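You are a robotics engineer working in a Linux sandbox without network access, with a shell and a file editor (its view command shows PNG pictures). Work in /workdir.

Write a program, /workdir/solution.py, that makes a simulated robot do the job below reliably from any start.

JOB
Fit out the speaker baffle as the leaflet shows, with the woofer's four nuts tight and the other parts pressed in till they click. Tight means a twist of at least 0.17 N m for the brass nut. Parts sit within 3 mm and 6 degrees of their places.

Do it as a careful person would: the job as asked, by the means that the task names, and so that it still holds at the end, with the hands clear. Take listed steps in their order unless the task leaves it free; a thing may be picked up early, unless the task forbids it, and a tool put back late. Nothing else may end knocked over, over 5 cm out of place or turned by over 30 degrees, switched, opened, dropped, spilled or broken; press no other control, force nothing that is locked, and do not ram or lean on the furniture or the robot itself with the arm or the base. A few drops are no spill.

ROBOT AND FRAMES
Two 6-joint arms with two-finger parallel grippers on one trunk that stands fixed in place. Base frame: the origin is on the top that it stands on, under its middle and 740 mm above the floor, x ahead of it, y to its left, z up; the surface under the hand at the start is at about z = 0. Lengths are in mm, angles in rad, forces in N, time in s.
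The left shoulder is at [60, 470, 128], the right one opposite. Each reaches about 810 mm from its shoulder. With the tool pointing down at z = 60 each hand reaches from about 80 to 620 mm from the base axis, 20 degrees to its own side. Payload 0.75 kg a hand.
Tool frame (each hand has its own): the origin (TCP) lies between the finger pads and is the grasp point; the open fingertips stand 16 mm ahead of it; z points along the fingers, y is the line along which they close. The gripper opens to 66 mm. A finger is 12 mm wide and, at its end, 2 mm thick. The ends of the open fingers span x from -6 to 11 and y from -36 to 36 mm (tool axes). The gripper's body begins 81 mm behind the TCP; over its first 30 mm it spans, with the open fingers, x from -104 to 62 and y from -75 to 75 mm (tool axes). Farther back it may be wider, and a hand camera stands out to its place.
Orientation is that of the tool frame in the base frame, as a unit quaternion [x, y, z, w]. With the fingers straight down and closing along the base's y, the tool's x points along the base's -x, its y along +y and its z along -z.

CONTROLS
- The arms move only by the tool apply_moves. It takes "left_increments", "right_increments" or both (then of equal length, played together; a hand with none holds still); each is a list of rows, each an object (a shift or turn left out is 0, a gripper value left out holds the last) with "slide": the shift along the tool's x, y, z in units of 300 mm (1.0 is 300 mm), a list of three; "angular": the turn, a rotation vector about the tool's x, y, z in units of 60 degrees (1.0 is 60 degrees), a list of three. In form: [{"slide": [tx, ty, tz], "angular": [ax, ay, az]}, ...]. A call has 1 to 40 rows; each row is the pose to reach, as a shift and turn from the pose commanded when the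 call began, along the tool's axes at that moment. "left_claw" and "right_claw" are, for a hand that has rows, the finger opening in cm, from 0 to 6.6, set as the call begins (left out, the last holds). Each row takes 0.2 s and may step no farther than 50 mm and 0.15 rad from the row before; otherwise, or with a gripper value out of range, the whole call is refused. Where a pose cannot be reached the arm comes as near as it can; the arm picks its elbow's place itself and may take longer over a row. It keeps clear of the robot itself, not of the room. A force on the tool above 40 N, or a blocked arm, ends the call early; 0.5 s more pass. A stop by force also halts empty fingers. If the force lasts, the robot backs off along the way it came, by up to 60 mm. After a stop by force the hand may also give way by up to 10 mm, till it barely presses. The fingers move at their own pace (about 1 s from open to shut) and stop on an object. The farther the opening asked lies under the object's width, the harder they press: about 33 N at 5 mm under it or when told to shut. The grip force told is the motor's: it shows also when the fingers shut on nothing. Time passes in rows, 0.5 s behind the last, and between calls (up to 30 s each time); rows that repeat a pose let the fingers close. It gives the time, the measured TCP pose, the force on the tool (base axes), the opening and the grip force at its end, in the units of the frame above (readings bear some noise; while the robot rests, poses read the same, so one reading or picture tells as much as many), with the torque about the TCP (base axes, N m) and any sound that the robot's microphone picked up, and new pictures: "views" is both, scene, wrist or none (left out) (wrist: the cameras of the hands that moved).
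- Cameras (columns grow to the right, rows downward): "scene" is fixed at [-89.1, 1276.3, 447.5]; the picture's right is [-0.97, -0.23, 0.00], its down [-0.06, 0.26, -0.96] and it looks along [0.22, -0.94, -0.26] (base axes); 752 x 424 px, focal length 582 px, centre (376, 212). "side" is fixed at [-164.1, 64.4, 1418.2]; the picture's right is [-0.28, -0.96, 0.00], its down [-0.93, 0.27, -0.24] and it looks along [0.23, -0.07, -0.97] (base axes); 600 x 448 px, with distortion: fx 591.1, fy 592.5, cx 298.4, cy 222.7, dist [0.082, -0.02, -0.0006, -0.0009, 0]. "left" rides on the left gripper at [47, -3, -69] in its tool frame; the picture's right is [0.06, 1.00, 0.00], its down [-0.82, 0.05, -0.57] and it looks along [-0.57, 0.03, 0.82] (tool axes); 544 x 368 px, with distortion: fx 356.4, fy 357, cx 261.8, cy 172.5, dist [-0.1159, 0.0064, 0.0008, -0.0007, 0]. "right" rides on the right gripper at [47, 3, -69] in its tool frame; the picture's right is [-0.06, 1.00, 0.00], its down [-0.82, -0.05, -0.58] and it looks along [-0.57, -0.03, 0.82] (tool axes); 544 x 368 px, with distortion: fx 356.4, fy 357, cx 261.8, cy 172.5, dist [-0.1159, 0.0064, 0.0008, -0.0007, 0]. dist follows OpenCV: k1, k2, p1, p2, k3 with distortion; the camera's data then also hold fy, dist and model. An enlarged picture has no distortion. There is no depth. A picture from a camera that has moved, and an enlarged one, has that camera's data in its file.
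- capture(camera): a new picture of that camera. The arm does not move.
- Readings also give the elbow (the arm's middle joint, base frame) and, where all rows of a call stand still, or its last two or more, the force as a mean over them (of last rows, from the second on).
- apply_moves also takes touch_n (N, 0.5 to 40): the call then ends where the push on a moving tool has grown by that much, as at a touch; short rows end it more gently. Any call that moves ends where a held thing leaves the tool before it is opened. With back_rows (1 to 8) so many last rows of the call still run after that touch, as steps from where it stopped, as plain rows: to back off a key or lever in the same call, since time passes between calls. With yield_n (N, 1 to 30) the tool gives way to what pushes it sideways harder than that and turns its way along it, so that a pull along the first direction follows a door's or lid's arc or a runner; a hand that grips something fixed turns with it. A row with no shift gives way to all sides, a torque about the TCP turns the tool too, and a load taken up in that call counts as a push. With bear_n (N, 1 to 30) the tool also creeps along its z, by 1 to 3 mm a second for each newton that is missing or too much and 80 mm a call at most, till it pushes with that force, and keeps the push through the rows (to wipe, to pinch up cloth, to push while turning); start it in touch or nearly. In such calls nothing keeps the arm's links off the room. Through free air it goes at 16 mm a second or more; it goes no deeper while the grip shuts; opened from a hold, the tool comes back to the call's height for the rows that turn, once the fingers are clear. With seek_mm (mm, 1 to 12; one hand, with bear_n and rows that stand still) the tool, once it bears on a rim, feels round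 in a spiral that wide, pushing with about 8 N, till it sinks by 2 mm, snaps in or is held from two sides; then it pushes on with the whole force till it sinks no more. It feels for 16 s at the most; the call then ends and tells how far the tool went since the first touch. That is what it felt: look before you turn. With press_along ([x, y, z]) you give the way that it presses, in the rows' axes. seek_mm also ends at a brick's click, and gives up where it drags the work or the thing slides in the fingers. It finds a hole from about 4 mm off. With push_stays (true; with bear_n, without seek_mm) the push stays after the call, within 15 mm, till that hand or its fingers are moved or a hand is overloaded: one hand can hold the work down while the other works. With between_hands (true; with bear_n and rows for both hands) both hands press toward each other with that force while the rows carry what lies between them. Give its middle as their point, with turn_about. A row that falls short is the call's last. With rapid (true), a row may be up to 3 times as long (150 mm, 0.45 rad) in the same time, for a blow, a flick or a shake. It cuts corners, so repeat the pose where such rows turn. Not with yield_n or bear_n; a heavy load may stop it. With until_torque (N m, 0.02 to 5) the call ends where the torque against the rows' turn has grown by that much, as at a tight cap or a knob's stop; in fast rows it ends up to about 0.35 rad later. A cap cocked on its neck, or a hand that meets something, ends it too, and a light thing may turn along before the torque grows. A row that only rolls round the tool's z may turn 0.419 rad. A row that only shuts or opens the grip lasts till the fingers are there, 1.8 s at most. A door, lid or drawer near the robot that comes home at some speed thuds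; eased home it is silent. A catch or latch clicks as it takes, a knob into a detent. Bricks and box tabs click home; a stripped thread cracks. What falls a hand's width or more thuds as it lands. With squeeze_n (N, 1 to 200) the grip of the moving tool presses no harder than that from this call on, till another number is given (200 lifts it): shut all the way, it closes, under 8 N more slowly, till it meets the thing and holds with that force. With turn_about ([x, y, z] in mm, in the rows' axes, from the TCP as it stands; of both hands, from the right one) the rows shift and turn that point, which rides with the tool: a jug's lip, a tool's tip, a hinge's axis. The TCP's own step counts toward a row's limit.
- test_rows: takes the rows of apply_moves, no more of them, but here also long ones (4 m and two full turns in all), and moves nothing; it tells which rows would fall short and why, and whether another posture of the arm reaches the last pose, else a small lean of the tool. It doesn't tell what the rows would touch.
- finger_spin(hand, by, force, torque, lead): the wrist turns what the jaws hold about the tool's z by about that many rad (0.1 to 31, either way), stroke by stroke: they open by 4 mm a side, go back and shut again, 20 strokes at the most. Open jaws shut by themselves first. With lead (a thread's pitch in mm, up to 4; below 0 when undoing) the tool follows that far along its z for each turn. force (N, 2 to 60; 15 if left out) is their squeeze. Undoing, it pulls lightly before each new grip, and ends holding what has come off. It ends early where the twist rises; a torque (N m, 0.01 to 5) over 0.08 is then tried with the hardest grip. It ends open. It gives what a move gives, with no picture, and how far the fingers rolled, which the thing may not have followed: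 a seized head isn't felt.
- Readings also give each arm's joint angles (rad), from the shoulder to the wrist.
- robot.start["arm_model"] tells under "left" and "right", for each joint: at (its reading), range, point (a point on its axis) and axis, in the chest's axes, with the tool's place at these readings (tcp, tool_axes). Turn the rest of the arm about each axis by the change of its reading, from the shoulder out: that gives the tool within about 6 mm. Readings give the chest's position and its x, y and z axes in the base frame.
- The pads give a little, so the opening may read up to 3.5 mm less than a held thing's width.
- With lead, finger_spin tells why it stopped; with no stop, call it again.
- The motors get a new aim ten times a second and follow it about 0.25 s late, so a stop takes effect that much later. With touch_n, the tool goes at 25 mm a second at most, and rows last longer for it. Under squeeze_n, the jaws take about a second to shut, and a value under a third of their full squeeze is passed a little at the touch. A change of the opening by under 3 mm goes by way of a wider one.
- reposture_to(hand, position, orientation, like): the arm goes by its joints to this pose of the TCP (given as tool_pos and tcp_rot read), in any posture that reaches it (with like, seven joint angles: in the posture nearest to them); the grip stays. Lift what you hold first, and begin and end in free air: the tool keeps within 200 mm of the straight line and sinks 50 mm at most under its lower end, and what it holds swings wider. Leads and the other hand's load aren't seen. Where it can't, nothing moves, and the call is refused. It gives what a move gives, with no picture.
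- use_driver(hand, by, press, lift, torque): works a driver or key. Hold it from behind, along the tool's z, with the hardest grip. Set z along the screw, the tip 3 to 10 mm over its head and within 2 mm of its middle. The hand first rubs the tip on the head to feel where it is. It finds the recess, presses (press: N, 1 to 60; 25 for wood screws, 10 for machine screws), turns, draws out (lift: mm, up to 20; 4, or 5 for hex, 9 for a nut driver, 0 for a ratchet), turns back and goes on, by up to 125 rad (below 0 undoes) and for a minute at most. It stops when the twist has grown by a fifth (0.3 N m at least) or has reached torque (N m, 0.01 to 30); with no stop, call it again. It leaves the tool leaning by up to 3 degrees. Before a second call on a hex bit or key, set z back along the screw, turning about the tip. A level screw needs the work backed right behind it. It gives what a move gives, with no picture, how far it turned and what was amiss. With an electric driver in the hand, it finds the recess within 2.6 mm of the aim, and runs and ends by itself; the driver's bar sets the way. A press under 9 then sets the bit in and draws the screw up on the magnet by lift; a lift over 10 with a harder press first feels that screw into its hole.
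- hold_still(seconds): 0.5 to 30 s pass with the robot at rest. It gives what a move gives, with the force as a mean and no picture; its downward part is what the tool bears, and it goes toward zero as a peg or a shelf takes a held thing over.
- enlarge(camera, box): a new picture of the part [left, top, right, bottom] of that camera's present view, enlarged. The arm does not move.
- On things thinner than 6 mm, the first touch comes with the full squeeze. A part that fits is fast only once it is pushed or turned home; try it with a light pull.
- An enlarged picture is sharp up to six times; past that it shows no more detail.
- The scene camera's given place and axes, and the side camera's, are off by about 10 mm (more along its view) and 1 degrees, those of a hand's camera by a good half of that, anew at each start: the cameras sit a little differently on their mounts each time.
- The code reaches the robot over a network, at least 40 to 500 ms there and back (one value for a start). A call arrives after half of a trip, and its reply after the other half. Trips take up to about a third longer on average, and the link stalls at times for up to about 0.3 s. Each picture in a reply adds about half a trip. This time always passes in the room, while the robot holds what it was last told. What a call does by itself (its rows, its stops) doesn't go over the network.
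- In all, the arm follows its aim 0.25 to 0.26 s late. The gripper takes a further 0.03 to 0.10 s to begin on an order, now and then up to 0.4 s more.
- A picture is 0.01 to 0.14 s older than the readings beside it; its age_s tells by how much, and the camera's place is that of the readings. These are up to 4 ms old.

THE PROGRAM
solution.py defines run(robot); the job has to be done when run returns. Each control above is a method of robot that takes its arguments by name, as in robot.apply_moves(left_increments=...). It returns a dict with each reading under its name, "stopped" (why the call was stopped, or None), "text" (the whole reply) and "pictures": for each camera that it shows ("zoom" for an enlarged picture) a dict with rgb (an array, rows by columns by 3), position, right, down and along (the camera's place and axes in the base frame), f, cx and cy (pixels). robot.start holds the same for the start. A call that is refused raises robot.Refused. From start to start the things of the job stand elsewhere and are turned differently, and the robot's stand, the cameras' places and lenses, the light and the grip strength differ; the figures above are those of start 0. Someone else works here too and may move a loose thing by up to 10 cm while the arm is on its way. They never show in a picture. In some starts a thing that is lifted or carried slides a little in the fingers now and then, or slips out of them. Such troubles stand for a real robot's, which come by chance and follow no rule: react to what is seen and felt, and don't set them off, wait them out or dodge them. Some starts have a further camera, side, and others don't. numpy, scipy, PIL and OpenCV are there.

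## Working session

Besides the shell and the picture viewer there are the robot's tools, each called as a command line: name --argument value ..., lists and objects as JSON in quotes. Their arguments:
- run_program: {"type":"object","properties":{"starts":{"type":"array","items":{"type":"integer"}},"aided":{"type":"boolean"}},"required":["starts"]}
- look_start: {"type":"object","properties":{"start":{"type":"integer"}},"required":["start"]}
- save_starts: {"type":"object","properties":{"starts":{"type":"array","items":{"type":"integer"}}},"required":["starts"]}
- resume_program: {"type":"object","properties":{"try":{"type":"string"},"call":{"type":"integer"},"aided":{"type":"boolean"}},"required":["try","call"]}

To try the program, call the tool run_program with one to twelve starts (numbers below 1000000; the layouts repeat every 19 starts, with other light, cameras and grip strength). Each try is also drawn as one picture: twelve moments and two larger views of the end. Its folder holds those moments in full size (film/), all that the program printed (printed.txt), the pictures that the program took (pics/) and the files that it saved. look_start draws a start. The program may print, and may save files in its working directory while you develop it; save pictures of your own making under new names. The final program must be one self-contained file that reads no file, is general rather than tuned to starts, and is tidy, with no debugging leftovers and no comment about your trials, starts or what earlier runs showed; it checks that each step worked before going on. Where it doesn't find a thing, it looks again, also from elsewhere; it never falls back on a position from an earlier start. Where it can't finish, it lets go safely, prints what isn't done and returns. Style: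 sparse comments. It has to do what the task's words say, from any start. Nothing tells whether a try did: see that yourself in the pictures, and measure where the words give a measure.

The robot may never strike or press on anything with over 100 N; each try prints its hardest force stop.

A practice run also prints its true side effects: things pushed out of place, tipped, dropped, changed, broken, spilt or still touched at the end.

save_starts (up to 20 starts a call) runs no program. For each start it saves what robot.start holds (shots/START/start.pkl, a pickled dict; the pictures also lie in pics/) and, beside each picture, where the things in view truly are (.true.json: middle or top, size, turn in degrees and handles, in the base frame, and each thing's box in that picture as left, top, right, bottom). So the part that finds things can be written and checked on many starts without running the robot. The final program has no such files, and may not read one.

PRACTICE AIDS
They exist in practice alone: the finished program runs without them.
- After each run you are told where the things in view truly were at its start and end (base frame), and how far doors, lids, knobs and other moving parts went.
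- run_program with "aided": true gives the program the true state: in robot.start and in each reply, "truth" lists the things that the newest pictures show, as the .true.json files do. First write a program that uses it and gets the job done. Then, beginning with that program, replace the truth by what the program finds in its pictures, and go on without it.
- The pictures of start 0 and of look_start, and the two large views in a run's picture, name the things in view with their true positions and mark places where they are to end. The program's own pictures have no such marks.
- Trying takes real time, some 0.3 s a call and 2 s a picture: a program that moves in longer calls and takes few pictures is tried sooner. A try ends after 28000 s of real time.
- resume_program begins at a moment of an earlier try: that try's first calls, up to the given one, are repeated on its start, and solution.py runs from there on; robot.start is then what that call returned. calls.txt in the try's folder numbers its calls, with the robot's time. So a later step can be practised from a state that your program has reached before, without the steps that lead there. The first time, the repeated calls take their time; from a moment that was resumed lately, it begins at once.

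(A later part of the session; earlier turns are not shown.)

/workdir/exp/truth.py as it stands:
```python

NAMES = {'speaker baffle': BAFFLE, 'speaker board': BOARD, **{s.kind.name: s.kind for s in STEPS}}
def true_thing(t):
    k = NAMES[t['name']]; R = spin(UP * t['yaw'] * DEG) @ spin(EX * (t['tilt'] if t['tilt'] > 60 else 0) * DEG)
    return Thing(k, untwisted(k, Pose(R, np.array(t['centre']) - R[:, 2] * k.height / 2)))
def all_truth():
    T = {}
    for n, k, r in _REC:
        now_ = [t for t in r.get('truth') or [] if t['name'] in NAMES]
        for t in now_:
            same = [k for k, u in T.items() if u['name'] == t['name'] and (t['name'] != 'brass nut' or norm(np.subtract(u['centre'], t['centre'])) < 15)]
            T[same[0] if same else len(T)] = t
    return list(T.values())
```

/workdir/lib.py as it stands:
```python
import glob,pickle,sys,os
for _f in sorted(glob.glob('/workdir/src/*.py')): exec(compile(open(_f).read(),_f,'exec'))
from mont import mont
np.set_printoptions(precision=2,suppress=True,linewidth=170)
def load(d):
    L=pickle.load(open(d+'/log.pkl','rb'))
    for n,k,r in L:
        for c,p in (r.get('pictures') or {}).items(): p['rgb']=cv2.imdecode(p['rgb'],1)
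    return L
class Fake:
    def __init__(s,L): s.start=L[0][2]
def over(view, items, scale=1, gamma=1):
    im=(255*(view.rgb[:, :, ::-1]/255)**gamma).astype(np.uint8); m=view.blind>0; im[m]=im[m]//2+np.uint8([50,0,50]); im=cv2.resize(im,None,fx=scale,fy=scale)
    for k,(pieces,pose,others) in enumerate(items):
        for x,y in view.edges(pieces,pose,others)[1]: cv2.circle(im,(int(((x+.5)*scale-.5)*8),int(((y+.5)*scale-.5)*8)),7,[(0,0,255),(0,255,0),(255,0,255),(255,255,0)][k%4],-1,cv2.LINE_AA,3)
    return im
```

```bash
cd /workdir && cat tmp/sim.py; cat tmp/ds.py tmp/d2.py
```

```text
"""Crude offline stand-in for the robot: kinematics, grasping, snapping and a painter's renderer."""
import sys,pickle,json,glob,os,time,copy; import numpy as np, cv2
W='/workdir'; os.makedirs('/tmp/fk',exist_ok=True)
G={}; src=open(W+'/solution.py').read()
def boot(tag):
    d='/tmp/fk/'+tag; os.makedirs(d,exist_ok=True); os.chdir(d)
    for f in glob.glob('*'): os.remove(f)
    exec(compile(src,W+'/solution.py','exec'),G); globals().update({k:v for k,v in G.items() if not k.startswith('__') and k not in('run','Sim')})
COL={'baffle':((215,160,90),)*2,'board':((125,150,165),(170,140,90)),'woofer':((45,42,40),(30,28,28)),'brass nut':((235,190,60),(160,115,30)),'port tube':((62,62,62),(48,48,48)),'tweeter':((50,50,50),(32,32,32)),
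 'crossover board':((55,140,80),(30,80,45)),'large coil':((230,125,65),(170,85,40)),'small coil':((230,125,65),(170,85,40)),'resistor':((235,230,210),(185,180,160)),'small capacitor':((215,170,40),(190,150,30)),'large capacitor':((30,70,180),(25,55,150))}
class Refused(Exception): pass
class Sim:
    Refused=Refused
    def __init__(s,n,trouble=0):
        s.rng=np.random.default_rng(n); d=pickle.load(open(f'{W}/shots/{n%19}/start.pkl','rb')); T={}; s.trouble=trouble
        for f in glob.glob(f'{W}/shots/{n%19}/pics/*.true.json'):
            for t in json.load(open(f))['things']: T[t['name']+str(t['centre'])]=t
        s.names={'speaker baffle':BAFFLE,'speaker board':BOARD,**{x.kind.name:x.kind for x in STEPS}}; s.things=[]
        for t in T.values():
            if t['name'] in s.names:
                k=s.names[t['name']]; R=spin(UP*t['yaw']*DEG)@spin(EX*(t['tilt'] if t['tilt']>60 else 0)*DEG); s.things.append(Thing(k,Pose(R,np.array(t['centre'])-R[:,2]*k.height/2)))
        s.baffle=next(t for t in s.things if t.kind is BAFFLE)
        if not any(t.kind is BOARD for t in s.things): b=s.baffle.pose.p; s.things.append(Thing(BOARD,flat(330 if b[0]>300 else 280,max(b[1],-220),0,-90*DEG)))
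        s.board=next(t for t in s.things if t.kind is BOARD); s.board.pose.p[2]=0
        s.start=d; s.arms={x:Arm(s,x) for x in('left','right')}; s.t=0; s.calls=0; s.bench=Bench(list(s.arms.values())); s.bench.board,s.bench.baffle=s.board,s.baffle
        s.bench.parts=[t for t in s.things if t.kind not in(BAFFLE,BOARD)]
        for t in s.bench.parts:
            c=t.middle; t.pose=resting(t.kind,t.pose.R,c[0],c[1],s.bench.ground(c)); t.turned=0; t.on=None
        for a in s.arms.values(): a.errors=a.TYPICAL+s.rng.normal(size=17)*a.SPREAD*np.r_[np.full(11,.7),np.full(6,.6)]; a.cmd=a.q.copy(); a.opening=66; a.load=None
        s.start=dict(d,**s.reply()); s.start['pictures']={x:s.render(x) for x in s.arms}
    def truth(s):
        inv={v:k for k,v in s.names.items()}
        return [dict(name=inv[t.kind],centre=t.middle.round().tolist(),yaw=round(t.pose.yaw/DEG if t.pose.tilt<1 else math.atan2(t.pose.R[1,0],t.pose.R[0,0])/DEG),tilt=round(t.pose.tilt/DEG)) for t in s.things]
    def reply(s,stopped=None,heard=None,text=''):
        r=dict(stopped=stopped,text=text+(stopped or ''),time=round(s.t,1),truth=s.truth(),pictures={}); s.calls+=1
        if heard: r['heard']=heard
        for x,a in s.arms.items():
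            j=np.zeros(7); j[Linkage.JOINTS]=a.q*a.linkage.signs
            r.update({x+'_joint angles':j.round(3).tolist(),x+'_tool_pos':a.linkage.forward(a.q).p.round(1).tolist(),x+'_contact_force':[0,0,0],x+'_moment':[0,0,0],x+'_grip_width':a.opening,x+'_finger_force':25. if a.load else 0})
        return r
    def render(s,side,box=None):
        a=s.arms[side]; P=dict(a.lens)
        if box is not None:
            z=544/(box[2]-box[0]); P=dict(rgb=P['rgb'],f=P['f']*z,cx=(P['cx']-box[0])*z,cy=(P['cy']-box[1])*z)
        v=View(P,a.camera_at(a.q)); im=np.full((736,1088,3),(160,155,150),np.uint8); C=v.pose.p
        def px(p):
            l=(p-C)@v.pose.R; l=l[l[:,2]>15]
            return np.round(np.clip((v.lens(l)+.5)*2-.5,-3e4,3e4)*4).astype(np.int32) if len(l)>2 else None
        def fill(p,c,hull=False):
            q=px(p)
            if q is not None: cv2.fillPoly(im,[cv2.convexHull(q) if hull else q],tuple(int(x) for x in c),cv2.LINE_8,2)
        an=np.linspace(0,2*np.pi,48); circ=lambda x,y,r,z:np.c_[x+r*np.cos(an),y+r*np.sin(an),z+0*an]
        def quad(c): return np.vstack([np.linspace(p,q,30) for p,q in zip(c,c[1:]+c[:1])])
        def paint(t):
            top,wall=COL[t.kind.name]; e=t.pose.inv()@C; n=t.kind.name; sh=t.kind.shape; up=e[2]>t.kind.height/2
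            prims=[('b',b,b[2],b[5]) for b in sh.blocks]+[('r',r,r[3],r[4]) for r in sh.rods]
            for k,(ty,b,z0,z1) in enumerate(sorted(prims,key=lambda p:p[2] if up else -p[3])):
                tp,wl=(top,wall) if k==0 or n not in('baffle','crossover board') else ((225,220,200),(160,155,140))
                if ty=='b':
                    c=[(b[0],b[1]),(b[3],b[1]),(b[3],b[4]),(b[0],b[4])]
                    for i,ok in enumerate((e[1]<b[1],e[0]>b[3],e[1]>b[4],e[0]<b[0])):
                        if ok: fill(t.pose@quad([(*c[i],z0),(*c[(i+1)%4],z0),(*c[(i+1)%4],z1),(*c[i],z1)]),np.array(wl)*(1-.15*(i%2)))
                    if e[2]>z1 or e[2]<z0: fill(t.pose@quad([(*p,z1 if up else z0) for p in c]),tp)
                    if n=='baffle':
                        for r,at in((52,(-82,0)),(17.2,(42,60)),(21.7,(34,-12))): fill(t.pose@circ(*at,r,z1),(95,110,120))
                    if n=='crossover board' and k: fill(t.pose@quad([(x,y-75.1,z1) for x,y in((20.1,6.2),(-20.1,6.2),(-20.1,-6.2),(20.1,-6.2))]),top)
                    if n=='woofer':
                        for at in CORNERS: fill(t.pose@circ(*at,3.3,3),(120,120,120))
                    if n=='resistor' and up and 'LETTERING' in G:
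                        for st in LETTERING: cv2.polylines(im,[px(t.pose@np.array([(*p,15) for p in (*st,st[-1])]))],False,(40,40,40),max(1,round(1.6/v.grain(t.middle))),cv2.LINE_8,2) if v.grain(t.middle)>.06 else 0
                else:
                    x,y,r=b[:3]; fill(t.pose@np.vstack([circ(x,y,r,z0),circ(x,y,r,z1)]),np.array(wl)*(1+.25*(k%2)),True)
                    if (n in('woofer','tweeter')) and z1==t.kind.height: tp=(205,205,205)
                    if e[2]>z1 or e[2]<z0: fill(t.pose@circ(x,y,r,z1 if e[2]>z1 else z0),tp)
                    if n=='crossover board' and r>8: fill(t.pose@circ(x,y,r-3,z1),top)
            bore={'brass nut':2.85 if up else 3.88,'port tube':14.5,'large coil':5.1,'small coil':3.65,'small capacitor':5.9,'large capacitor':8.9}.get(n)
            if bore and(e[2]>t.kind.height or(e[2]<0 and 'cap' not in n)): fill(t.pose@circ(0,0,bore,t.kind.height*up),(215,215,215) if 'cap' in n else(25,22,20))
        paint(s.board); paint(s.baffle)
        for t in sorted(s.bench.parts,key=lambda t:(t.kind not in(WOOFER,CROSSOVER) or t is a.load,-norm(t.middle-C))): paint(t)
        for sd in(-1,1): fill(a.tool@finger_points(a.opening,sd,np.arange(0,65,8)),(22,20,18),True)
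        im=cv2.GaussianBlur(cv2.resize(im,(544,368),interpolation=cv2.INTER_AREA).astype(np.float32),(0,0),.8)+s.rng.normal(size=(368,544,3))
        return dict(P,rgb=im.clip(0,255).astype(np.uint8))
    def capture(s,camera): s.t+=.4; return dict(stopped=None,text='',truth=s.truth(),pictures={camera:s.render(camera)})
    def enlarge(s,camera,box): s.t+=.4; return dict(stopped=None,text='',truth=s.truth(),pictures={'zoom':s.render(camera,box)})
    def test_rows(s,**k): return dict(stopped=None,text='')
    def hold_still(s,seconds): s.t+=seconds; return s.reply()
    def slot_under(s,t,tol):
        for sl in STEPS:
            c=[x for x in s.bench.fitted+[s.baffle] if x.kind is sl.carrier]
            if sl.kind is t.kind and c:
                p=c[0].pose@sl.place
                if norm((p.p-t.pose.p)[:2])<tol and t.pose.tilt<.2 and abs(wrap(t.pose.yaw-p.yaw,t.kind.period or 1e-6))<.08: return sl,p
    def claw(s,a,w):
        if a.load and w>a.opening+1:
            t,a.load=a.load,None
            if not t.seat and not t.on:
                R=t.pose.R; c=t.middle; R=swing(R[:,2],UP)@R if t.pose.tilt<.5 else swing(R[:,2],R[:,2]*(1,1,0))@R if t.pose.tilt<2.4 else swing(R[:,2],-UP)@R
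                t.pose=resting(t.kind,R,c[0],c[1],s.bench.ground(c))
                if c[2]-t.middle[2]>8: print('  SIM drop',t.kind.name,round(c[2]-t.middle[2]))
        if a.load: return
        pad=np.array([(x,y,z) for x in(0,4,8) for z in(0,5,10,15) for y in np.arange(-a.opening/2,a.opening/2,.25)])
        for t in s.bench.around(a.tool.p,40,[s.board,s.baffle]):
            y=pad[t.kind.shape.distance(t.pose.inv()@(a.tool@pad))<0][:,1]
            if len(y) and np.ptp(y)>w and w<a.opening:
                a.opening=np.ptp(y)-.5; a.load=t
                if not t.on and not t.seat: t.pose=t.pose.shifted(-a.tool.R[:,1]*(y.max()+y.min())/2)
                a.held=a.tool.inv()@t.pose; return
        a.opening=w
    def apply_moves(s,**k):
        side='left' if 'left_increments' in k else 'right'; a=s.arms[side]; rows=k[side+'_increments']; base=a.linkage.forward(a.cmd); prev=Pose(); heard=None
        if not 1<=len(rows)<=40: raise Refused('rows %d'%len(rows))
        if side+'_claw' in k:
            if not 0<=k[side+'_claw']<=6.6: raise Refused('claw')
            s.claw(a,k[side+'_claw']*10); s.t+=.8*(len(rows)==1)
        s.t+=.7
        for r in rows:
            P=Pose(spin(np.array(r['angular'])*60*DEG),np.array(r['slide'])*300); d=P.minus(prev); prev=P; s.t+=.2
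            if norm(d[:3])>50 or norm(d[3:])>(.419 if norm(d[:5])<1e-6 else .15): raise Refused('step %s'%d)
            q=a.linkage.inverse(base@P)
            if q is None: print('  SIM unreachable'); continue
            a.cmd=q; q0=a.q; a.q=np.clip(a.q,q-a.SLACK,q+a.SLACK); t=a.load
            if t and t.on and t.kind is NUT and abs(a.q[5]-q0[5])>.02:
                t.turned=min(t.turned+a.q[5]-q0[5],39.3); t.pose=t.on.shifted(UP*(4-t.turned*.8/6.28-4+1)); t.pose.p[2]=41-t.turned*5/39.3
                if t.turned>=39.3 and 'until_torque' in k: t.seat=s.baffle.pose.inv()@t.pose; t.tight=max(getattr(t,'tight',0),k['until_torque']); a.cmd=a.q; return s.reply('the torque grew by the amount asked')
                continue
            if t and not t.seat:
                if s.trouble and s.rng.random()<.002*s.trouble and not t.on and t.pose.p[2]>30: print('  SIM slip',t.kind.name); s.claw(a,70); a.opening=0; return s.reply('what was held has left the tool')
                old=t.pose; t.pose=a.tool@a.held; hit=s.slot_under(t,2.2) or (t.on and s.slot_under(t,8)); near=s.slot_under(t,14); low=(t.pose@t.kind.shape.points)[:,2].min()
                floor=hit[1].p[2]+(1 if t.kind is NUT else 1.5) if hit else near[1].p[2]+near[0].travel if near else s.bench.ground(t.middle)
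                t.on=hit[1] if hit and low<hit[1].p[2]+hit[0].travel-1 else None
                if low<floor:
                    a.q=a.solve(a.tool.shifted(UP*(floor-low))); t.pose=a.tool@a.held
                    if hit and t.kind is not NUT and floor-low>5: t.pose=Pose(swing(t.pose.axis,UP)@t.pose.R,hit[1].p); t.seat=s.baffle.pose.inv()@t.pose; heard='snap'
            elif t:
                d=(a.tool@a.held).p[2]-t.pose.p[2]
                if d<0: a.q=a.solve(a.tool.shifted(-UP*d))
            if not t or not(t.on or t.seat):
                pts=a.tool@gripper_points(float(round(a.opening)))
                g=min([pts[:,2].min()]+[x.kind.shape.distance(x.pose.inv()@pts).min() for x in s.bench.around(a.tool.p,150,[t])])
                if g<-2.5: print('  SIM bump %.0f'%g,side,a.tool.p.round(),round(s.t))
        if s.trouble and s.rng.random()<.004*s.trouble:
            L=[t for t in s.bench.parts if not t.seat and not t.on and t.kind is not WOOFER and t.kind is not CROSSOVER and not any(t is x.load for x in s.arms.values())]
            if L:
                t=L[s.rng.integers(len(L))]; sp=[p for p in s.bench.spots(t) if 40<norm(p-t.middle)<100]
                if sp: t.pose=resting(t.kind,t.pose.R,*sp[s.rng.integers(len(sp))]); print('  SIM moved',t.kind.name,round(s.t))
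        return s.reply(None,heard)
if __name__=='__main__':
    for n in map(int,sys.argv[1:]):
        boot(str(n)); G.setdefault('trace',lambda *a:0); t0=time.time(); r=Sim(n,float(os.environ.get('T',0))); G['run'](r)
        print(n,'sim %.0fs calls %d real %.0fs'%(r.t,r.calls,time.time()-t0),'loose:',[t.kind.name for t in r.bench.parts if not t.seat],'tight',[getattr(t,'tight',0) for t in r.bench.parts if t.kind is NUT],flush=True)
import sys,time; sys.path.insert(0,'/workdir')
import lib
from lib import *
lib.trace=lib.draw=lambda *a:None
lib.log=lambda *a:None
exec(open('/workdir/exp/truth.py').read(),lib.__dict__); NAMES=lib.NAMES; true_thing=lib.true_thing
class Data:
    def __init__(s,d):
        s.L=L=load(d); V=pickle.load(open(d+'/views.pkl','rb')); k=next(i for i,v in enumerate(V) if 'survey' in v); S=V[k]; s.n=S['survey']
        s.arms={x:Arm(Fake(L),x) for x in('left','right')}
        for x,a in s.arms.items(): a.errors=S['errors'][x]; a.opening=66
        s.bench=Bench(list(s.arms.values())); s.bench.baffle=Thing(BAFFLE,Pose(*S['baffle'])); s.bench.lay_board(Pose(*S['board']))
        s.views=[]
        for i,(n,kw,r) in enumerate(L[:s.n]):
            if n=='capture':
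                a=s.arms[kw['camera']]; a.read(L[i-1][2]); s.views.append(a.view(r['pictures'][a.side]))
        lib._REC=L[:s.n]; s.T=lib.all_truth(); b=next(t for t in s.T if t['name']=='speaker board'); s.gauge=s.bench.board.pose@flat(*b['centre'][:2],0,b['yaw']*DEG).inv()
        s.close=[]
        for v in V[k+1:]:
            if 'of' in v:
                a=s.arms[v['side']]; r=L[v['i']][2]; p=list(r['pictures'].values())[0]; c=[t for t in r['truth'] if NAMES.get(t['name']) and NAMES[t['name']].name==v['of'][0]]
                t=min(c,key=lambda t:norm(v['of'][1]-t['centre'])) if c else None
                if t and norm(v['of'][1]-t['centre'])<10: s.close.append((a.view(p,v['q']),t))
        s.scout=Scout(Hands(list(s.arms.values()),s.bench))
        s.bench.leaflet.pose=s.scout.place_of(s.bench.leaflet,s.views,80)
    def thing(s,t): th=true_thing(t); th.pose=s.gauge@th.pose; return th
RUNS=[d for d in sorted(glob.glob('/workdir/runs/010_*')) if not d.endswith('start0')]
import sys; sys.path.insert(0,'/workdir/tmp')
from ds import *
for d in RUNS[int(sys.argv[1])::2]:
    D=Data(d); t1=time.time(); TH=[D.thing(t) for t in D.T if NAMES[t['name']] in Scout.PLAINEST_FIRST]; LL=[]
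    lib.log=lambda *a:LL.append(a); D.scout.identify(D.views,D.scout.missing()); o=[]
    for p in D.bench.parts:
        e=min([norm((t.middle-p.middle)[:2]) for t in TH if t.kind is p.kind] or [999])
        if e>6: o.append((p.kind.name,round(e),[l[2] for l in LL if l[1]==p.kind.name]))
    print(d[-7:],'%.0fs'%(time.time()-t1),'missing',[k.name for k in D.scout.missing()],o,[(l[1][:3]+l[1].split()[-1][:3],[float(x[0]) for x in l[2]][-3:][:2]) for l in LL[4:]])
```

```bash
cd /workdir && ls runs && for d in runs/009_*; do echo "== $d"; cut -c1-210 $d/out.txt | sed -n 1,75p; break; done
```

```text
002_start12
003_start12
004_start0
005_start0
005_start1
005_start16
005_start5
005_start7
006_start14
006_start2
007_start14
007_start6
008_start4
008_start6
009_start0
009_start1
009_start10
009_start11
009_start12
009_start15
009_start16
009_start18
009_start2
009_start3
009_start5
009_start7
010_start0
010_start1
010_start10
010_start11
010_start14
010_start15
010_start16
010_start18
010_start2
010_start5
010_start7
010_start9
== runs/009_start0
Traceback (most recent call last):
  File "solution.py", line 1260, in run
    survey(s); s.bench.parts = [t for t in th if t.kind not in (BAFFLE, BOARD)]
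    ~~~~~~^^^
  File "solution.py", line 1198, in survey
    s.go(arm, Pose(R, cam - R @ arm.eye.p)); pics.append((arm.q, s.robot.capture(camera=arm.side)['pictures'][arm.side]))
    ~~~~^^^^^^^^^^^^^^^^^^^^^^^^^^^^^^^^^^^
  File "solution.py", line 980, in go
    arm.travel(goal, level, rest=2, **args)
    ~~~~~~~~~~^^^^^^^^^^^^^^^^^^^^^^^^^^^^^
  File "solution.py", line 677, in travel
    self.follow(path + (self.route(b, goal, 22) if b.p[2] > goal.p[2] + 1 else []), **args)
    ~~~~~~~~~~~^^^^^^^^^^^^^^^^^^^^^^^^^^^^^^^^^^^^^^^^^^^^^^^^^^^^^^^^^^^^^^^^^^^^^^^^^^^^
  File "solution.py", line 635, in follow
    raise Setback('the %s hand was stopped: %s' % (self.side, reply['stopped']))
<run_path>.Setback: the right hand was stopped: stopped in row 7 (right hand): the arm was blocked (hand on something outside); the commanded pose is now the measured one
```

```bash
cd /workdir && for d in runs/009_start1 runs/009_start3 ; do echo "== $d"; cut -c1-220 $d/out.txt | sed -n 1,70p; done
```

```text
== runs/009_start1
Traceback (most recent call last):
  File "solution.py", line 1260, in run
    survey(s); s.bench.parts = [t for t in th if t.kind not in (BAFFLE, BOARD)]
    ~~~~~~^^^
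  File "solution.py", line 1198, in survey
    s.go(arm, Pose(R, cam - R @ arm.eye.p)); pics.append((arm.q, s.robot.capture(camera=arm.side)['pictures'][arm.side]))
    ~~~~^^^^^^^^^^^^^^^^^^^^^^^^^^^^^^^^^^^
  File "solution.py", line 980, in go
    arm.travel(goal, level, rest=2, **args)
    ~~~~~~~~~~^^^^^^^^^^^^^^^^^^^^^^^^^^^^^
  File "solution.py", line 677, in travel
    self.follow(path + (self.route(b, goal, 22) if b.p[2] > goal.p[2] + 1 else []), **args)
    ~~~~~~~~~~~^^^^^^^^^^^^^^^^^^^^^^^^^^^^^^^^^^^^^^^^^^^^^^^^^^^^^^^^^^^^^^^^^^^^^^^^^^^^
  File "solution.py", line 635, in follow
    raise Setback('the %s hand was stopped: %s' % (self.side, reply['stopped']))
<run_path>.Setback: the right hand was stopped: stopped in row 10 (right hand): the arm was blocked (hand on something outside); the commanded pose is now the measured one

== runs/009_start3
Traceback (most recent call last):
  File "solution.py", line 1260, in run
    survey(s); s.bench.parts = [t for t in th if t.kind not in (BAFFLE, BOARD)]
    ~~~~~~^^^
  File "solution.py", line 1198, in survey
    s.go(arm, Pose(R, cam - R @ arm.eye.p)); pics.append((arm.q, s.robot.capture(camera=arm.side)['pictures'][arm.side]))
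    ~~~~^^^^^^^^^^^^^^^^^^^^^^^^^^^^^^^^^^^
  File "solution.py", line 980, in go
    arm.travel(goal, level, rest=2, **args)
    ~~~~~~~~~~^^^^^^^^^^^^^^^^^^^^^^^^^^^^^
  File "solution.py", line 677, in travel
    self.follow(path + (self.route(b, goal, 22) if b.p[2] > goal.p[2] + 1 else []), **args)
    ~~~~~~~~~~~^^^^^^^^^^^^^^^^^^^^^^^^^^^^^^^^^^^^^^^^^^^^^^^^^^^^^^^^^^^^^^^^^^^^^^^^^^^^
  File "solution.py", line 635, in follow
    raise Setback('the %s hand was stopped: %s' % (self.side, reply['stopped']))
<run_path>.Setback: the right hand was stopped: stopped in row 4 (right hand): the arm was blocked; the commanded pose is now the measured one
```

```bash
cd /workdir && for d in runs/009_*; do echo "$d $(wc -l < $d/out.txt) $(grep -c tight $d/out.txt)"; done; f=$(grep -l tight runs/009_*/out.txt | head -1); echo $f; cut -c1-230 $f | sed -n 1,75p
```

```text
runs/009_start0 17 0
runs/009_start1 17 0
runs/009_start10 120 0
runs/009_start11 17 0
runs/009_start12 191 10
runs/009_start15 120 0
runs/009_start16 17 0
runs/009_start18 17 0
runs/009_start2 17 0
runs/009_start3 17 0
runs/009_start5 17 0
runs/009_start7 17 0
runs/009_start12/out.txt
baffle 9 [-2.2 -0.5  0.   0.   0.   0. ] 85.70
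left [ 0.  -0.5  1.3] [-0.1 -0.6 -0.2 -0.1 -0.2  0.3  0.1 -0.1] [-2.   2.6 -4.4] [ 0.   0.  -0.3]
right [-0.   0.5  0.9] [ 0.3  0.3 -0.4 -1.1  0.8 -1.9  0.1  0.1] [-1.6 -0.1  3.2] [-0.2 -0.1 -0.3]
 truth ([325.0, 95.0, 38.0], 0, -86.0)
 recognise woofer moved [-2.9 -0.8  2.1] foot [322.1  94.2  11.1] tilt 0.06 0.74 696
woofer left final 2.21 lean 12.00 to [-82.   0.  24.] tilt 0.00 t 98.60
 before grasp [ 1.3 -0.3  0.   0.  -0.1  0.2] 0.72 332
 gripped 55.50 of 54.60 [-0.  -0.9  1.4]
 in hand [-0.3  0.   0.1 -0.3 -0.2 -0.2] [10.6  0.  51.8] 0.64 236
 carrier [-4.5 -0.9  0.1] 0.87 64 0.87 64
 in hand [-0.3 -0.  -0.  -0.1 -0.4 -0.1] [10.3  0.  51.8] 0.64 234
 carrier [4.5 1.  0.7] 0.84 196 0.83 194
 hover [-0.5 -0.3 19.2] [-0.4  1.4 -7.1]
 lowered [0.  0.9 9.2] [ 1.1 -5.4 -2.3]
   pushed [0.7 0.3 0.2] [ 0.8 -5.8  5.3]
   press 6 t 123.40 [0.7 0.3 0.2] F [ 1.2 -4.3  1.8] Mz 0.02 w 55.50 28.20 q5 -0.19 
   press 12 t 126.40 [ 1.2 -0.8  0.3] F [ 0.5 -5.2  7.7] Mz 0.05 w 55.00 28.50 q5 -0.19 
   press 20 t 129.40 [ 1.8 -1.9  0.1] F [-2.   4.3 16.2] Mz -0.14 w 55.00 28.60 q5 -0.18 
   press 30 t 132.50 [ 3.2 -4.2 -1.9] F [-4.9 11.2 26.2] Mz -0.06 w 55.20 28.90 q5 -0.18 
 carrier [-0.4 -1.1 -0.2] 0.74 984 0.76 467
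 verify [-0.3  0.2  0.6] 0.09 0.65 truth ([266.0, -89.0, 62.0], 0, -90.0) ([265.0, -170.0, 29.0], -90.0)
 truth ([210.0, 30.0, 18.0], 0, -90.0)
 recognise brass nut moved [-2.5 -0.3  0.9] foot [207.5  29.7  10.4] tilt 0.03 0.81 142
brass nut right final 1.41 lean 0.00 to [-135.  -53.   31.] tilt 0.00 t 150.40
 before grasp [ 0.1 -0.1 -0.2 -0.5 -0.6  0. ] 0.77 141
 gripped 20.50 of 21.60 [-0.1 -0.1  0.6]
 in hand [-0.5 -0.1  0.1  0.1 -0.4 -0. ] [ 1.7 -0.1 19.2] 0.86 88
 carrier [0.1 0.3 1.1] 0.59 296 0.58 97
 in hand [-0.2 -0.   0.1  0.1 -0.3 -0. ] [ 1.5 -0.1 19.4] 0.80 88
 carrier [ 0.5 -0.2  0.8] 0.52 168 0.63 37
 hover [-1.1  0.1 12.3] [ 0.9  1.4 -2.9]
 lowered [ 0.5 -0.7  6.5] [0.3 1.9 3.2]
   pushed [0.1 0.8 1.5] [-1.5  1.   2.3]
   range -2.80 2.80 29
    truth ([212.0, -36.0, 52.0], -88.0, 0) ([265.0, -170.0, 29.0], -90.0)
   turn t 175.70 [-1.2  0.3 -1.8] F [-1.6  0.4  5.5] Mz 0.06 w 21.00 12.90 q5 2.79 
    truth ([212.0, -35.0, 49.0], 108.0, 0) ([265.0, -170.0, 29.0], -90.0)
   back t 180.00 [ 0.8  1.1 -2.4] F [0.5 2.1 1.4] Mz 0.02 w 28.70 0.00 q5 -2.78 
   turn t 184.70 [-0.9  1.9 -2.9] F [-0.4 -0.1  1. ] Mz 0.02 w 21.40 11.30 q5 2.78 
    truth ([212.0, -36.0, 48.0], 150.0, 0) ([265.0, -170.0, 29.0], -90.0)
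   back t 189.00 [ 1.   0.5 -2.9] F [-1.1 -3.3 -1. ] Mz 0.00 w 29.40 0.10 q5 -2.79 
   turn t 193.80 [-1.1  1.6 -3.4] F [-1.4 -0.2 -1.5] Mz 0.00 w 20.90 10.60 q5 2.79 
    truth ([212.0, -36.0, 48.0], -163.0, 0) ([265.0, -170.0, 29.0], -90.0)
   back t 198.20 [ 1.5  1.  -3.4] F [-1.7 -1.9 -0.9] Mz 0.01 w 28.80 0.10 q5 -2.78 
   turn t 202.80 [-1.1  1.7 -4. ] F [-3.  -1.8 -0.2] Mz 0.01 w 21.30 9.80 q5 2.77 
    truth ([212.0, -36.0, 47.0], -122.0, 0) ([265.0, -171.0, 29.0], -90.0)
   back t 207.10 [ 1.4  0.5 -3.7] F [ 0.2 -0.9  0.2] Mz 0.00 w 29.10 0.20 q5 -2.77 
   turn t 211.90 [-0.9  1.2 -4.5] F [-0.1  3.   2.3] Mz 0.06 w 20.50 9.80 q5 2.77 
    truth ([212.0, -36.0, 46.0], -71.0, 0) ([265.0, -171.0, 29.0], -90.0)
   back t 216.20 [ 1.9 -0.4 -5.5] F [ 0.5 -0.9 -0.1] Mz 0.00 w 28.70 0.10 q5 -2.77 
   turn t 221.10 [-1.2  2.3 -5. ] F [0.3 3.2 0.3] Mz -0.01 w 20.70 10.80 q5 2.77 
    truth ([212.0, -36.0, 46.0], -10.0, 0) ([265.0, -171.0, 29.0], -90.0)
   back t 225.40 [ 0.8  0.6 -5.2] F [-0.2 -0.2 -0.1] Mz 0.02 w 28.80 0.10 q5 -2.77 
   turn t 230.00 [-1.4  1.5 -5.2] F [-2.4 -2.3  0. ] Mz 0.00 w 20.40 10.40 q5 2.78 
    truth ([212.0, -36.0, 45.0], 47.0, 0) ([265.0, -171.0, 29.0], -90.0)
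   back t 234.70 [ 1.5  0.3 -5.3] F [-0.3  0.2 -1.5] Mz -0.01 w 29.40 0.10 q5 -2.78 
   turn t 240.10 [-8.2  6.4 -4.3] F [-2.   0.   0.3] Mz -0.01 w 17.60 10.30 q5 2.17 stopped in row 18 (right hand): the torque grew by the amount asked;=
    truth ([212.0, -38.0, 44.0], -136.0, 0) ([265.0, -173.0, 29.0], -90.0)
   total 41.11
    truth ([212.0, -38.0, 44.0], -136.0, 0) ([265.0, -173.0, 29.0], -90.0)
   tight 0.20 t 248.00 [ 0.1 -0.8 -4.5] F [1.3 2.5 2.5] Mz -0.06 w 20.30 29.20 q5 0.42 stopped in row 13 (right hand): the torque grew by the amount asked;=
    truth ([215.0, -34.0, 44.0], -143.0, 0) ([266.0, -170.0, 29.0], -91.0)
   relax t 249.90 [ 0.3 -0.9 -4.6] F [0.2 1.  0.2] Mz 0.00 w 29.30 0.10 q5 0.27 
   tight 0.30 t 258.00 [-2.9 -0.7 -4.7] F [-0.8 -0.4  4.1] Mz -0.31 w 20.30 29.30 q5 0.80 stopped in row 21 (right hand): the torque grew by the amount asked;=
    truth ([215.0, -34.0, 44.0], -152.0, 0) ([266.0, -169.0, 29.0], -91.0)
   relax t 259.90 [-2.1 -0.9 -4.8] F [ 0.8  0.7 -0.8] Mz -0.01 w 29.50 0.00 q5 0.64 
 carrier [ 2.4  1.2 -0.6] 0.57 388 0.69 138
 verify [ 0.6 -0.4 -4.8] 1.04 0.72 truth ([215.0, -34.0, 44.0], 0, -152.0) ([266.0, -169.0, 29.0], -91.0)
 truth ([178.0, 185.0, 18.0], 0, -75.0)
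 recognise brass nut moved [-0.6 -1.6  0. ] foot [177.4 183.4   9.5] tilt 0.04 0.83 142
brass nut left final 1.77 lean 0.00 to [-135.   53.   31.] tilt 0.00 t 273.30
 before grasp [-0.1  0.3  0.3  0.5 -0.  -0. ] 0.77 142
 gripped 20.40 of 21.60 [-0.8  2.4 -1.4]
 in hand [-0.7 -0.3 -0.   0.5 -0.3  0. ] [ 3.9 -0.3 21.1] 0.70 88
 carrier [ 0.5 -0.4 -1.2] 0.70 372 0.77 162
```

```bash
cd /workdir && cut -c1-200 runs/009_start12/out.txt | sed -n 76,191p | grep -v "    truth\|   back t" ; echo; cut -c1-200 runs/009_start10/out.txt | grep -v "^ truth\| in hand\|before grasp"
```

```text
 in hand [-0.1  0.  -0.1 -0.3 -0.4 -0. ] [ 3.8 -0.3 20.9] 0.78 86
 carrier [0.2 0.4 0.9] 0.73 274 0.76 94
 hover [-1.1  0.4  6.8] [ 2.  -4.2  2.4]
 lowered [-0.4  0.3  0.5] [  6.5 -12.8   2.2]
   pushed [-0.2  0.3  0.4] [ 2.4 -5.9 10.9]
   range -2.80 2.80 29
   turn t 300.40 [ 2.6 -1.5 -2.4] F [-9.5 16.6  2.3] Mz 0.01 w 20.90 18.50 q5 2.79 
   turn t 309.80 [ 3.9 -2.9 -8.1] F [ 3.3 -8.4  7.3] Mz 0.01 w 19.30 16.80 q5 2.78 
   turn t 317.30 [-3.2 -1.6 -8.1] F [-4.1 10.6 -0.6] Mz -0.15 w 19.90 17.50 q5 -1.41 stopped in row 9 (left hand): the torque grew by the amount asked;=
   total 9.23
   tight 0.20 t 327.40 [-2.6  1.6 -8.3] F [ 4.8 -7.6  6.6] Mz 0.18 w 19.60 29.00 q5 -0.55 
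   relax t 330.10 [-1.3  3.1 -8.1] F [-3.3  6.2 -1.7] Mz -0.02 w 28.40 0.00 q5 -0.67 
   tight 0.30 t 337.80 [ 0.2  3.8 -8.3] F [-1.5  1.9 -0.8] Mz 0.10 w 19.40 29.20 q5 0.21 
   relax t 340.50 [-2.6  3.3 -7.9] F [-4.4  6.7 -0.7] Mz -0.02 w 29.50 0.10 q5 0.07 
 carrier [ 1.9 -1.3 -0.6] 0.68 494 0.70 228
 verify [-0.4  0.  -0.7] 0.09 0.71 truth ([323.0, -36.0, 48.0], 0, -21.0) ([267.0, -170.0, 29.0], -91.0)
 truth ([71.0, 181.0, 9.0], 0, -145.0)
 recognise brass nut moved [-1.2 -0.7 -1. ] foot [ 69.8 180.3  -0.5] tilt 0.16 0.75 142
brass nut left relay 2.18 lean 0.00 to [110.  60.   0.] tilt 0.00 t 352.90
 before grasp [ 0.1 -0.4 -0.1 -0.4 -0.3  0. ] 0.64 140
 gripped 20.70 of 21.60 [ 0.1 -1.1 -0.2]
 in hand [-0.9 -0.   0.1 -0.6 -0.2 -0. ] [-0.1 -0.  20. ] 0.79 91
 set down [ 0.7 -1.1 -0.1  0.1 -0.1  0. ] [ 1.1 -0.6  1.9]
 truth ([111.0, 60.0, 9.0], 0, -64.0)
 recognise brass nut moved [-2.6  1.7  2.2] foot [108.1  60.6   2.1] tilt 0.15 0.81 142
brass nut right final 1.37 lean 0.00 to [-29. -53.  31.] tilt 0.00 t 387.10
 before grasp [-0.5 -0.   0.4 -0.2  0.8  0. ] 0.78 141
 gripped 20.50 of 21.60 [-0.1  0.6  0.2]
 in hand [ 0.1 -0.2 -0.3  0.6  0.  -0. ] [ 1.6 -0.2 19.2] 0.79 92
 carrier [-0.9  0.2  0.5] 0.66 364 0.62 117
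 in hand [-0.4  0.3  0.4 -0.7 -0.4  0. ] [ 1.3  0.  19.6] 0.73 91
 carrier [0.1 0.6 0.5] 0.68 203 0.67 40
 hover [ 0.3  0.2 13.9] [-1.3 -4.1 -0.3]
 lowered [0.4 2.4 5.9] [-0.1 -1.9  8.3]
   pushed [ 0.5  1.3 -0.4] [-0.8 -1.2 11.7]
   range -2.80 2.80 29
   turn t 415.00 [-0.5 -0.8 -2.5] F [-3.3 -7.5 11.9] Mz 0.08 w 20.60 29.40 q5 2.79 
   turn t 423.50 [-0.2  2.  -5.1] F [0.5 1.2 0.9] Mz 0.03 w 20.70 29.40 q5 2.77 
   turn t 432.10 [ 0.   2.5 -6.1] F [ 0.5 -2.4  0.9] Mz 0.03 w 20.30 28.70 q5 2.78 
   turn t 440.60 [-0.2  1.8 -6.7] F [-1.2 -1.1  0.8] Mz 0.01 w 20.60 29.10 q5 2.78 
   turn t 449.10 [-0.1  1.5 -7.3] F [-0.1 -0.6  1.2] Mz -0.03 w 20.60 29.10 q5 2.77 
   turn t 456.60 [-5.5 -6.3 -8.1] F [ -5.6 -12.    5.4] Mz -0.19 w 19.00 29.10 q5 0.28 stopped in row 14 (right hand): the torque grew by the amount asked;=
   total 28.15
   tight 0.20 t 463.10 [-9.4 -2.5 -8.3] F [-1.7 -2.7  1.3] Mz 0.00 w 17.80 29.10 q5 0.88 stopped in row 24 (right hand): the torque grew by the amount asked;=
   relax t 465.00 [-9.  -2.9 -8.2] F [-0.4 -1.9 -0.7] Mz -0.01 w 29.00 0.00 q5 0.74 
   tight 0.30 t 471.20 [-13.    1.1  -8.1] F [-1.1 -1.8  0.9] Mz -0.07 w 15.60 28.60 q5 1.26 stopped in row 21 (right hand): the torque grew by the amount asked;=
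   relax t 473.20 [-12.6   0.9  -8.1] F [0.7 1.  0.4] Mz 0.01 w 29.30 0.10 q5 1.11 
 carrier [0.3 0.1 0.1] 0.69 501 0.72 169
 verify [ 0.6  0.4 -4.3] 1.20 0.76 truth ([215.0, -140.0, 46.0], 0, 67.0) ([268.0, -170.0, 29.0], -91.0)
 truth ([235.0, 234.0, 9.0], 0, 20.0)
 recognise brass nut moved [-1.  -1.6  0.8] foot [234.1 232.4   1.3] tilt 0.22 0.75 142
brass nut left relay 1.69 lean 0.00 to [250.  40.   9.] tilt 0.00 t 488.00
 before grasp [ 0.2  0.6  0.3  0.8 -0.2  0. ] 0.78 141
 gripped 20.70 of 21.60 [-0.7 -0.2 -0.7]
 in hand [-1.1 -0.3  0.3  0.5 -1.  -0. ] [ 1.1 -0.3 20.8] 0.78 90
 set down [-0.1  0.7  0.1 -0.2 -0.4  0.1] [ 1.  -1.  11.3]
 truth ([251.0, 42.0, 18.0], 0, 14.0)
 recognise brass nut moved [-2.1  1.3  0.9] foot [247.9  42.   10. ] tilt 0.05 0.77 142
brass nut right final 1.66 lean 0.00 to [-29.  53.  31.] tilt 0.00 t 522.70
 before grasp [ 0.1 -0.3 -0.1 -0.5 -0.  -0. ] 0.73 142
 gripped 21.00 of 21.60 [-0.3  0.  -1.4]
 in hand [-0.4  0.4  0.1 -1.6  0.1  0. ] [ 1.8  0.4 21.3] 0.77 92
 carrier [ 0.2  0.3 -2.3] 0.66 293 0.68 70
 in hand [-0.2 -0.1  0.   0.3 -0.7  0. ] [ 1.6  0.3 21.3] 0.83 91
 carrier [ 0.  -0.1 -0.3] 0.68 225 0.67 42
 hover [ 0.3 -0.5 11.4] [ 0.2 -0.1 -3.7]
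 lowered [-1.1  0.3  5.6] [1.5 1.7 1.8]
   pushed [-0.1  0.3  1.2] [-2.8 -3.   7. ]
   range -2.80 2.80 29
   turn t 546.00 [ 0.3 -0.5 -1.1] F [-1.9 -3.9  6.3] Mz 0.04 w 21.00 11.40 q5 2.79 
   turn t 555.00 [ 0.8  1.6 -3.9] F [-0.2  0.9  3.8] Mz 0.01 w 21.20 9.80 q5 2.78 
   turn t 563.90 [ 0.9  1.7 -4.3] F [-1.  -1.1  0.6] Mz -0.02 w 21.00 10.00 q5 2.77 
   turn t 572.60 [ 1.2  2.2 -5.4] F [1.9 2.9 0. ] Mz -0.02 w 20.90 10.30 q5 2.78 
   turn t 581.50 [ 0.9  1.6 -5.7] F [-0.5 -0.4 -0.7] Mz 0.01 w 21.50 10.30 q5 2.78 
   turn t 590.20 [ 0.7  1.3 -6.4] F [-1.7 -2.2  0.3] Mz -0.03 w 21.00 10.10 q5 2.78 
   turn t 599.10 [ 0.9  0.8 -6.1] F [-2.2 -1.7 -0.1] Mz 0.07 w 21.20 10.10 q5 2.78 
   turn t 606.70 [-3.5 -4.7 -6.3] F [-2.7 -5.1  0.3] Mz -0.07 w 20.70 9.30 q5 0.01 stopped in row 12 (right hand): the torque grew by the amount asked;=
   total 39.53
   tight 0.20 t 609.40 [-3.6 -4.7 -6.4] F [-0.8 -2.2 -0.9] Mz -0.14 w 20.10 28.50 q5 0.05 stopped in row 8 (right hand): the torque grew by the amount asked;=
   relax t 611.30 [-3.3 -4.8 -6.3] F [0.2 1.3 0.1] Mz 0.07 w 29.30 0.10 q5 -0.11 
   tight 0.30 t 616.60 [-4.7 -4.7 -6.3] F [-1.4 -2.2  0.4] Mz -0.15 w 19.90 28.50 q5 0.17 stopped in row 14 (right hand): the torque grew by the amount asked;=
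   relax t 618.50 [-4.4 -4.8 -6.2] F [-0.7 -1.4 -0.9] Mz 0.04 w 29.20 0.00 q5 0.01 
   tight 0.45 t 626.40 [-8.2 -3.  -6.3] F [-1.1 -2.   0. ] Mz -0.11 w 19.20 29.10 q5 0.63 stopped in row 23 (right hand): the torque grew by the amount asked;=
   relax t 628.20 [-7.9 -3.2 -6.2] F [-1.9 -0.6 -0.8] Mz 0.03 w 28.90 0.00 q5 0.47 
   tight 0.70 t 635.90 [-13.8   3.4  -6.3] F [-5.   3.  -0.1] Mz 0.24 w 11.30 29.20 q5 1.34 
   relax t 637.80 [-7.9 -1.7 -6.3] F [-0.2  0.8  0.4] Mz 0.04 w 29.40 0.00 q5 1.22 
 carrier [ 1.6 -3.2  0.3] 0.72 264 0.81 115
 verify [ 0.1  0.4 -3.8] 0.91 0.62 truth ([323.0, -144.0, 44.0], 0, -6.0) ([269.0, -171.0, 29.0], -92.0)

baffle 9 [0.5 1.3 0.  0.  0.  0.5] 87.90
left [ 0.1 -0.1 -0.5] [ 1.4  0.1 -0.7 -2.2  2.6 -0.4  0.1 -0.1] [ 5.7  2.6 -3. ] [-0.2  0.  -0.3]
right [-0.1  0.1  1.7] [ 0.3  0.3 -0.3 -0.2 -0.6  0.5  0.1  0. ] [-8.6 -2.7  9.9] [-0.2  0.   0.6]
 recognise port tube moved [ 2.1  1.  -0.7] foot [ 366.9 -574.     8.3] tilt 0.38 0.37 337
FAILED port tube Setback('the port tube is not where it was')
 recognise tweeter moved [ 1.9  1.4 -1.1] foot [ 414.8 -513.7    8.4] tilt 0.44 0.57 362
tweeter right final 2.31 lean 0.00 to [ 34.  -12.   14.1] tilt 0.00 t 105.90
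 gripped 37.30 of 36.60 [ 0.1  1.6 -0.6]
 carrier [-0.1  0.1 -0.3] 0.71 184 0.70 184
 carrier [-0.5  0.1  0.7] 0.72 120 0.71 120
 hover [-0.8  0.7 14.7] [-2.8 -2.8 -1.9]
 lowered [0.3 0.3 4.4] [0.6 1.5 0.4]
   pushed [ 0.5  0.2 -0.1] [ 0.  -0.1 12.6]
   press 6 t 140.90 [ 0.6  0.3 -0.1] F [1.2 1.8 0. ] Mz -0.08 w 36.60 24.40 q5 -0.07 
   press 12 t 144.00 [ 0.9  0.6 -1. ] F [-3.3 -2.7 20.1] Mz -0.07 w 36.60 23.70 q5 -0.06 
   press 20 t 147.10 [ 0.9  0.7 -1. ] F [-3.2 -2.6 19.5] Mz -0.11 w 36.60 24.20 q5 -0.06 
   press 30 t 149.20 [ 1.8  1.4 -2.6] F [ 0.4 -1.1  5.2] Mz 0.03 w 36.60 23.80 q5 -0.06 stopped in row 8 (right hand): the force on the tool passed its limit at 41 N (the readings are from after the s
 carrier [ 0.6  0.2 -0. ] 0.69 697 0.70 380
 verify [0.2 0.  0.2] 0.38 0.63 truth ([303.0, -254.0, 39.0], 0, 121.0) ([315.0, -220.0, 29.0], -90.0)
 recognise crossover board moved [ 0.8  1.3 -1.3] foot [ 369.7 -428.5    7.7] tilt 0.80 0.81 534
crossover board right final 4.27 lean 12.00 to [120.   0.  24.] tilt 0.00 t 159.30
 gripped 53.60 of 54 [-2.6 -1.6 -1.2]
 carrier [ 0.8  1.1 -2. ] 0.57 119 0.56 8
 carrier [-1.1 -0.7  2.5] 0.46 62 0.51 39
 hover [ 0.3  0.2 13.1] [ 4.6  1.5 -1. ]
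 lowered [0.1 0.7 2.6] [0.  0.6 2.4]
   pushed [-0.   0.5 -0.2] [ 1.3  2.5 14.4]
   press 6 t 189.10 [-0.   0.5 -0.1] F [ 0.2  1.  -0.9] Mz 0.11 w 53.60 23.70 q5 0.37 
   press 12 t 192.20 [ 0.1  0.5 -0.4] F [-2.3 -0.5 22.4] Mz 0.15 w 53.60 23.70 q5 0.37 
   press 20 t 195.30 [ 0.2  0.5 -0.4] F [-0.1  1.  21.5] Mz 0.17 w 53.60 24.00 q5 0.37 
   press 30 t 198.40 [ 0.6  0.6 -1.9] F [-3.  -2.2 30.9] Mz 0.12 w 53.60 24.10 q5 0.37 
 carrier [-0.5 -0.6 -0.4] 0.74 1007 0.73 264
 verify [-0.4 -0.2  0.7] 1.50 0.75 truth ([315.0, -339.0, 46.0], 0, -90.0) ([315.0, -220.0, 29.0], -90.0)
 recognise large coil moved [2.  1.4 0.6] foot [ 344.  -508.7    9.6] tilt 0.36 0.71 279
large coil right final 2.32 lean 0.00 to [ 0.  63.5 11. ] tilt 0.00 t 209.70
 gripped 41.40 of 42 [ 0.  -0.8 -0. ]
 carrier [0.6 1.  0.3] 0.61 628 0.62 191
 carrier [ 0.4  0.2 -0.6] 0.60 575 0.62 202
 hover [-0.8  0.3 18.4] [ 3.2  1.8 -1.1]
 lowered [ 0.3 -0.4  8.5] [0.3 1.1 0.4]
   pushed [ 0.7 -0.2  0.5] [-0.3 -0.6 15.5]
   press 6 t 238.90 [ 0.4 -0.4  0.6] F [ 1.9  1.3 -1. ] Mz -0.03 w 41.40 23.80 q5 -2.23 
   press 12 t 241.90 [ 1.2 -0.3 -1.3] F [-1.1 -0.3 13.4] Mz 0.02 w 41.40 23.30 q5 -2.23 
   press 20 t 245.00 [ 1.8 -0.5 -3.3] F [-6.4 -2.3 25.7] Mz 0.05 w 41.40 23.70 q5 -2.23 
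   press 30 t 248.10 [ 2.  -0.4 -3.4] F [-5.5 -1.7 30.9] Mz -0.02 w 41.40 24.00 q5 -2.23 heard: snap
 carrier [ 0.  -0.  -0.6] 0.66 1445 0.70 498
 verify [0.9 0.6 1.7] 0.28 0.57 truth ([380.0, -339.0, 56.0], 0, 116.0) ([316.0, -220.0, 29.0], -90.0)
 recognise small coil moved [ 0.8 -2.3  1.1] foot [  94.  -582.4    1.1] tilt 6.80 0.80 135
small coil right final 3.26 lean 24.00 to [ 0.  17.9 11. ] tilt 0.00 t 262.50
 gripped 0.10 of 30 [ -1.6 -15.7 -85.8]
FAILED small coil Setback('the fingers missed the small coil')
 recognise resistor moved [ 3.9  7.3 -1.6] foot [ 291.7 -619.9   -1. ] tilt 9.41 0.62 133
resistor right final 2.61 lean 0.00 to [  0.  -75.1  11. ] tilt 0.00 t 281.00
 gripped 11.10 of 12 [-1.5 -1.3  0.1]
 carrier [0.2 1.1 1.2] 0.72 300 0.68 202
 carrier [0.1 0.2 0.8] 0.64 173 0.58 138
 hover [ 0.3 -0.1  9.2] [-2.3 -4.8  8. ]
 lowered [0.6 3.3 2.7] [-2.4  0.7 34. ]
   pushed [0.8 3.4 2.7] [-6.  -2.9 39.5]
   press 6 t 310.10 [0.1 1.1 3.2] F [-0.4 -0.2 10. ] Mz 0.04 w 11.10 23.90 q5 -0.98 
   press 12 t 313.10 [0.2 1.2 3.1] F [-1.4 -1.  13.8] Mz 0.01 w 11.10 24.60 q5 -0.98 
   press 20 t 316.30 [0.3 1.2 3. ] F [-1.9 -1.4 18.5] Mz -0.01 w 11.00 24.40 q5 -0.98 
   press 30 t 317.70 [0.3 1.3 3.1] F [ 0.2 -0.3  7.6] Mz 0.05 w 11.10 24.10 q5 -0.98 stopped in row 4 (right hand): the force on the tool passed its limit at 43 N (the readings are from after the stop
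 carrier [-0.2 -0.6 -0.6] 0.65 1054 0.72 314
 verify [-6.7 -0.1  3.9] 3.36 0.66 truth ([241.0, -346.0, 55.0], 9, 90.0) ([316.0, -219.0, 29.0], -90.0)
 recognise small capacitor moved [ 2.5 -0.8  0.3] foot [ 220.6 -647.9    0.7] tilt 0.56 0.70 145
small capacitor right final 1.64 lean 0.00 to [  0. -48.  11.] tilt 0.00 t 329.80
 gripped 14.70 of 16 [-0.5  1.3  0.3]
 carrier [-0.2 -0.2  0.8] 0.70 224 0.74 112
 carrier [ 0.3  0.3 -0. ] 0.69 242 0.72 112
 hover [ 0.6 -1.4 10.7] [-4.2 -2.3 -0.9]
 lowered [0.3 0.5 2.6] [-1.4 -2.8  9.4]
   pushed [ 0.6  0.4 -1. ] [-2.7 -3.1  8.4]
   press 6 t 357.80 [ 0.6  0.4 -1.3] F [-0.6 -2.4  6.4] Mz -0.01 w 14.70 23.60 q5 0.02 
   press 12 t 360.90 [ 1.   0.9 -1.7] F [-3.5 -3.7 13.6] Mz -0.02 w 14.70 24.10 q5 0.02 
   press 20 t 364.00 [ 1.6  1.2 -3.1] F [-4.2 -3.5 18.9] Mz 0.03 w 14.70 24.50 q5 0.02 
   press 30 t 365.40 [ 1.6  1.2 -3. ] F [-1.3  0.2  7.9] Mz 0.01 w 14.70 24.20 q5 0.02 stopped in row 4 (right hand): the force on the tool passed its limit at 47 N (the readings are from after the st
 carrier [ 0.1  0.2 -0.8] 0.60 1433 0.70 335
 verify [4.7 0.9 4.9] 6.12 0.64 truth ([268.0, -338.0, 58.0], 1, -24.0) ([316.0, -219.0, 29.0], -90.0)
 recognise large capacitor moved [ 2.6  0.4 -0.3] foot [ 243.7 -580.7    9.1] tilt 0.39 0.62 196
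large capacitor right final 1.39 lean 0.00 to [  0. -19.  11.] tilt 0.00 t 375.90
 gripped 20.50 of 22 [ 1.2 -0.2  0. ]
 carrier [ 0.1 -0.2  0.4] 0.70 268 0.75 101
 carrier [-0.1  0.1  0.1] 0.63 270 0.73 100
 hover [-0.1  0.7 10.9] [-5.3 -2.8  0.3]
 lowered [0.3 0.2 3.3] [-0.5 -0.1  8.4]
   pushed [0.6 0.4 0.2] [-0.8 -0.4  8.1]
   press 6 t 401.10 [ 0.7  0.4 -0.2] F [ 0.  -1.8  7.9] Mz 0.01 w 20.40 24.20 q5 -0.03 
   press 12 t 404.20 [ 1.  -0.1 -0.8] F [ 0.2  0.  11.7] Mz 0.00 w 20.40 24.40 q5 -0.03 
   press 20 t 407.20 [ 2.2  1.  -2.9] F [-5.9 -1.6 22.9] Mz 0.03 w 20.80 24.00 q5 -0.03 
   press 30 t 408.70 [ 3.1  1.3 -5.4] F [-0.7 -0.7  4.6] Mz 0.00 w 20.80 24.30 q5 -0.03 stopped in row 4 (right hand): the force on the tool passed its limit at 44 N (the readings are from after the s
 carrier [ 0.1 -0.2 -0.6] 0.62 1199 0.73 219
 verify [2.8 2.6 3.6] 4.39 0.63 truth ([298.0, -338.0, 62.0], 0, -4.0) ([316.0, -219.0, 29.0], -90.0)
```

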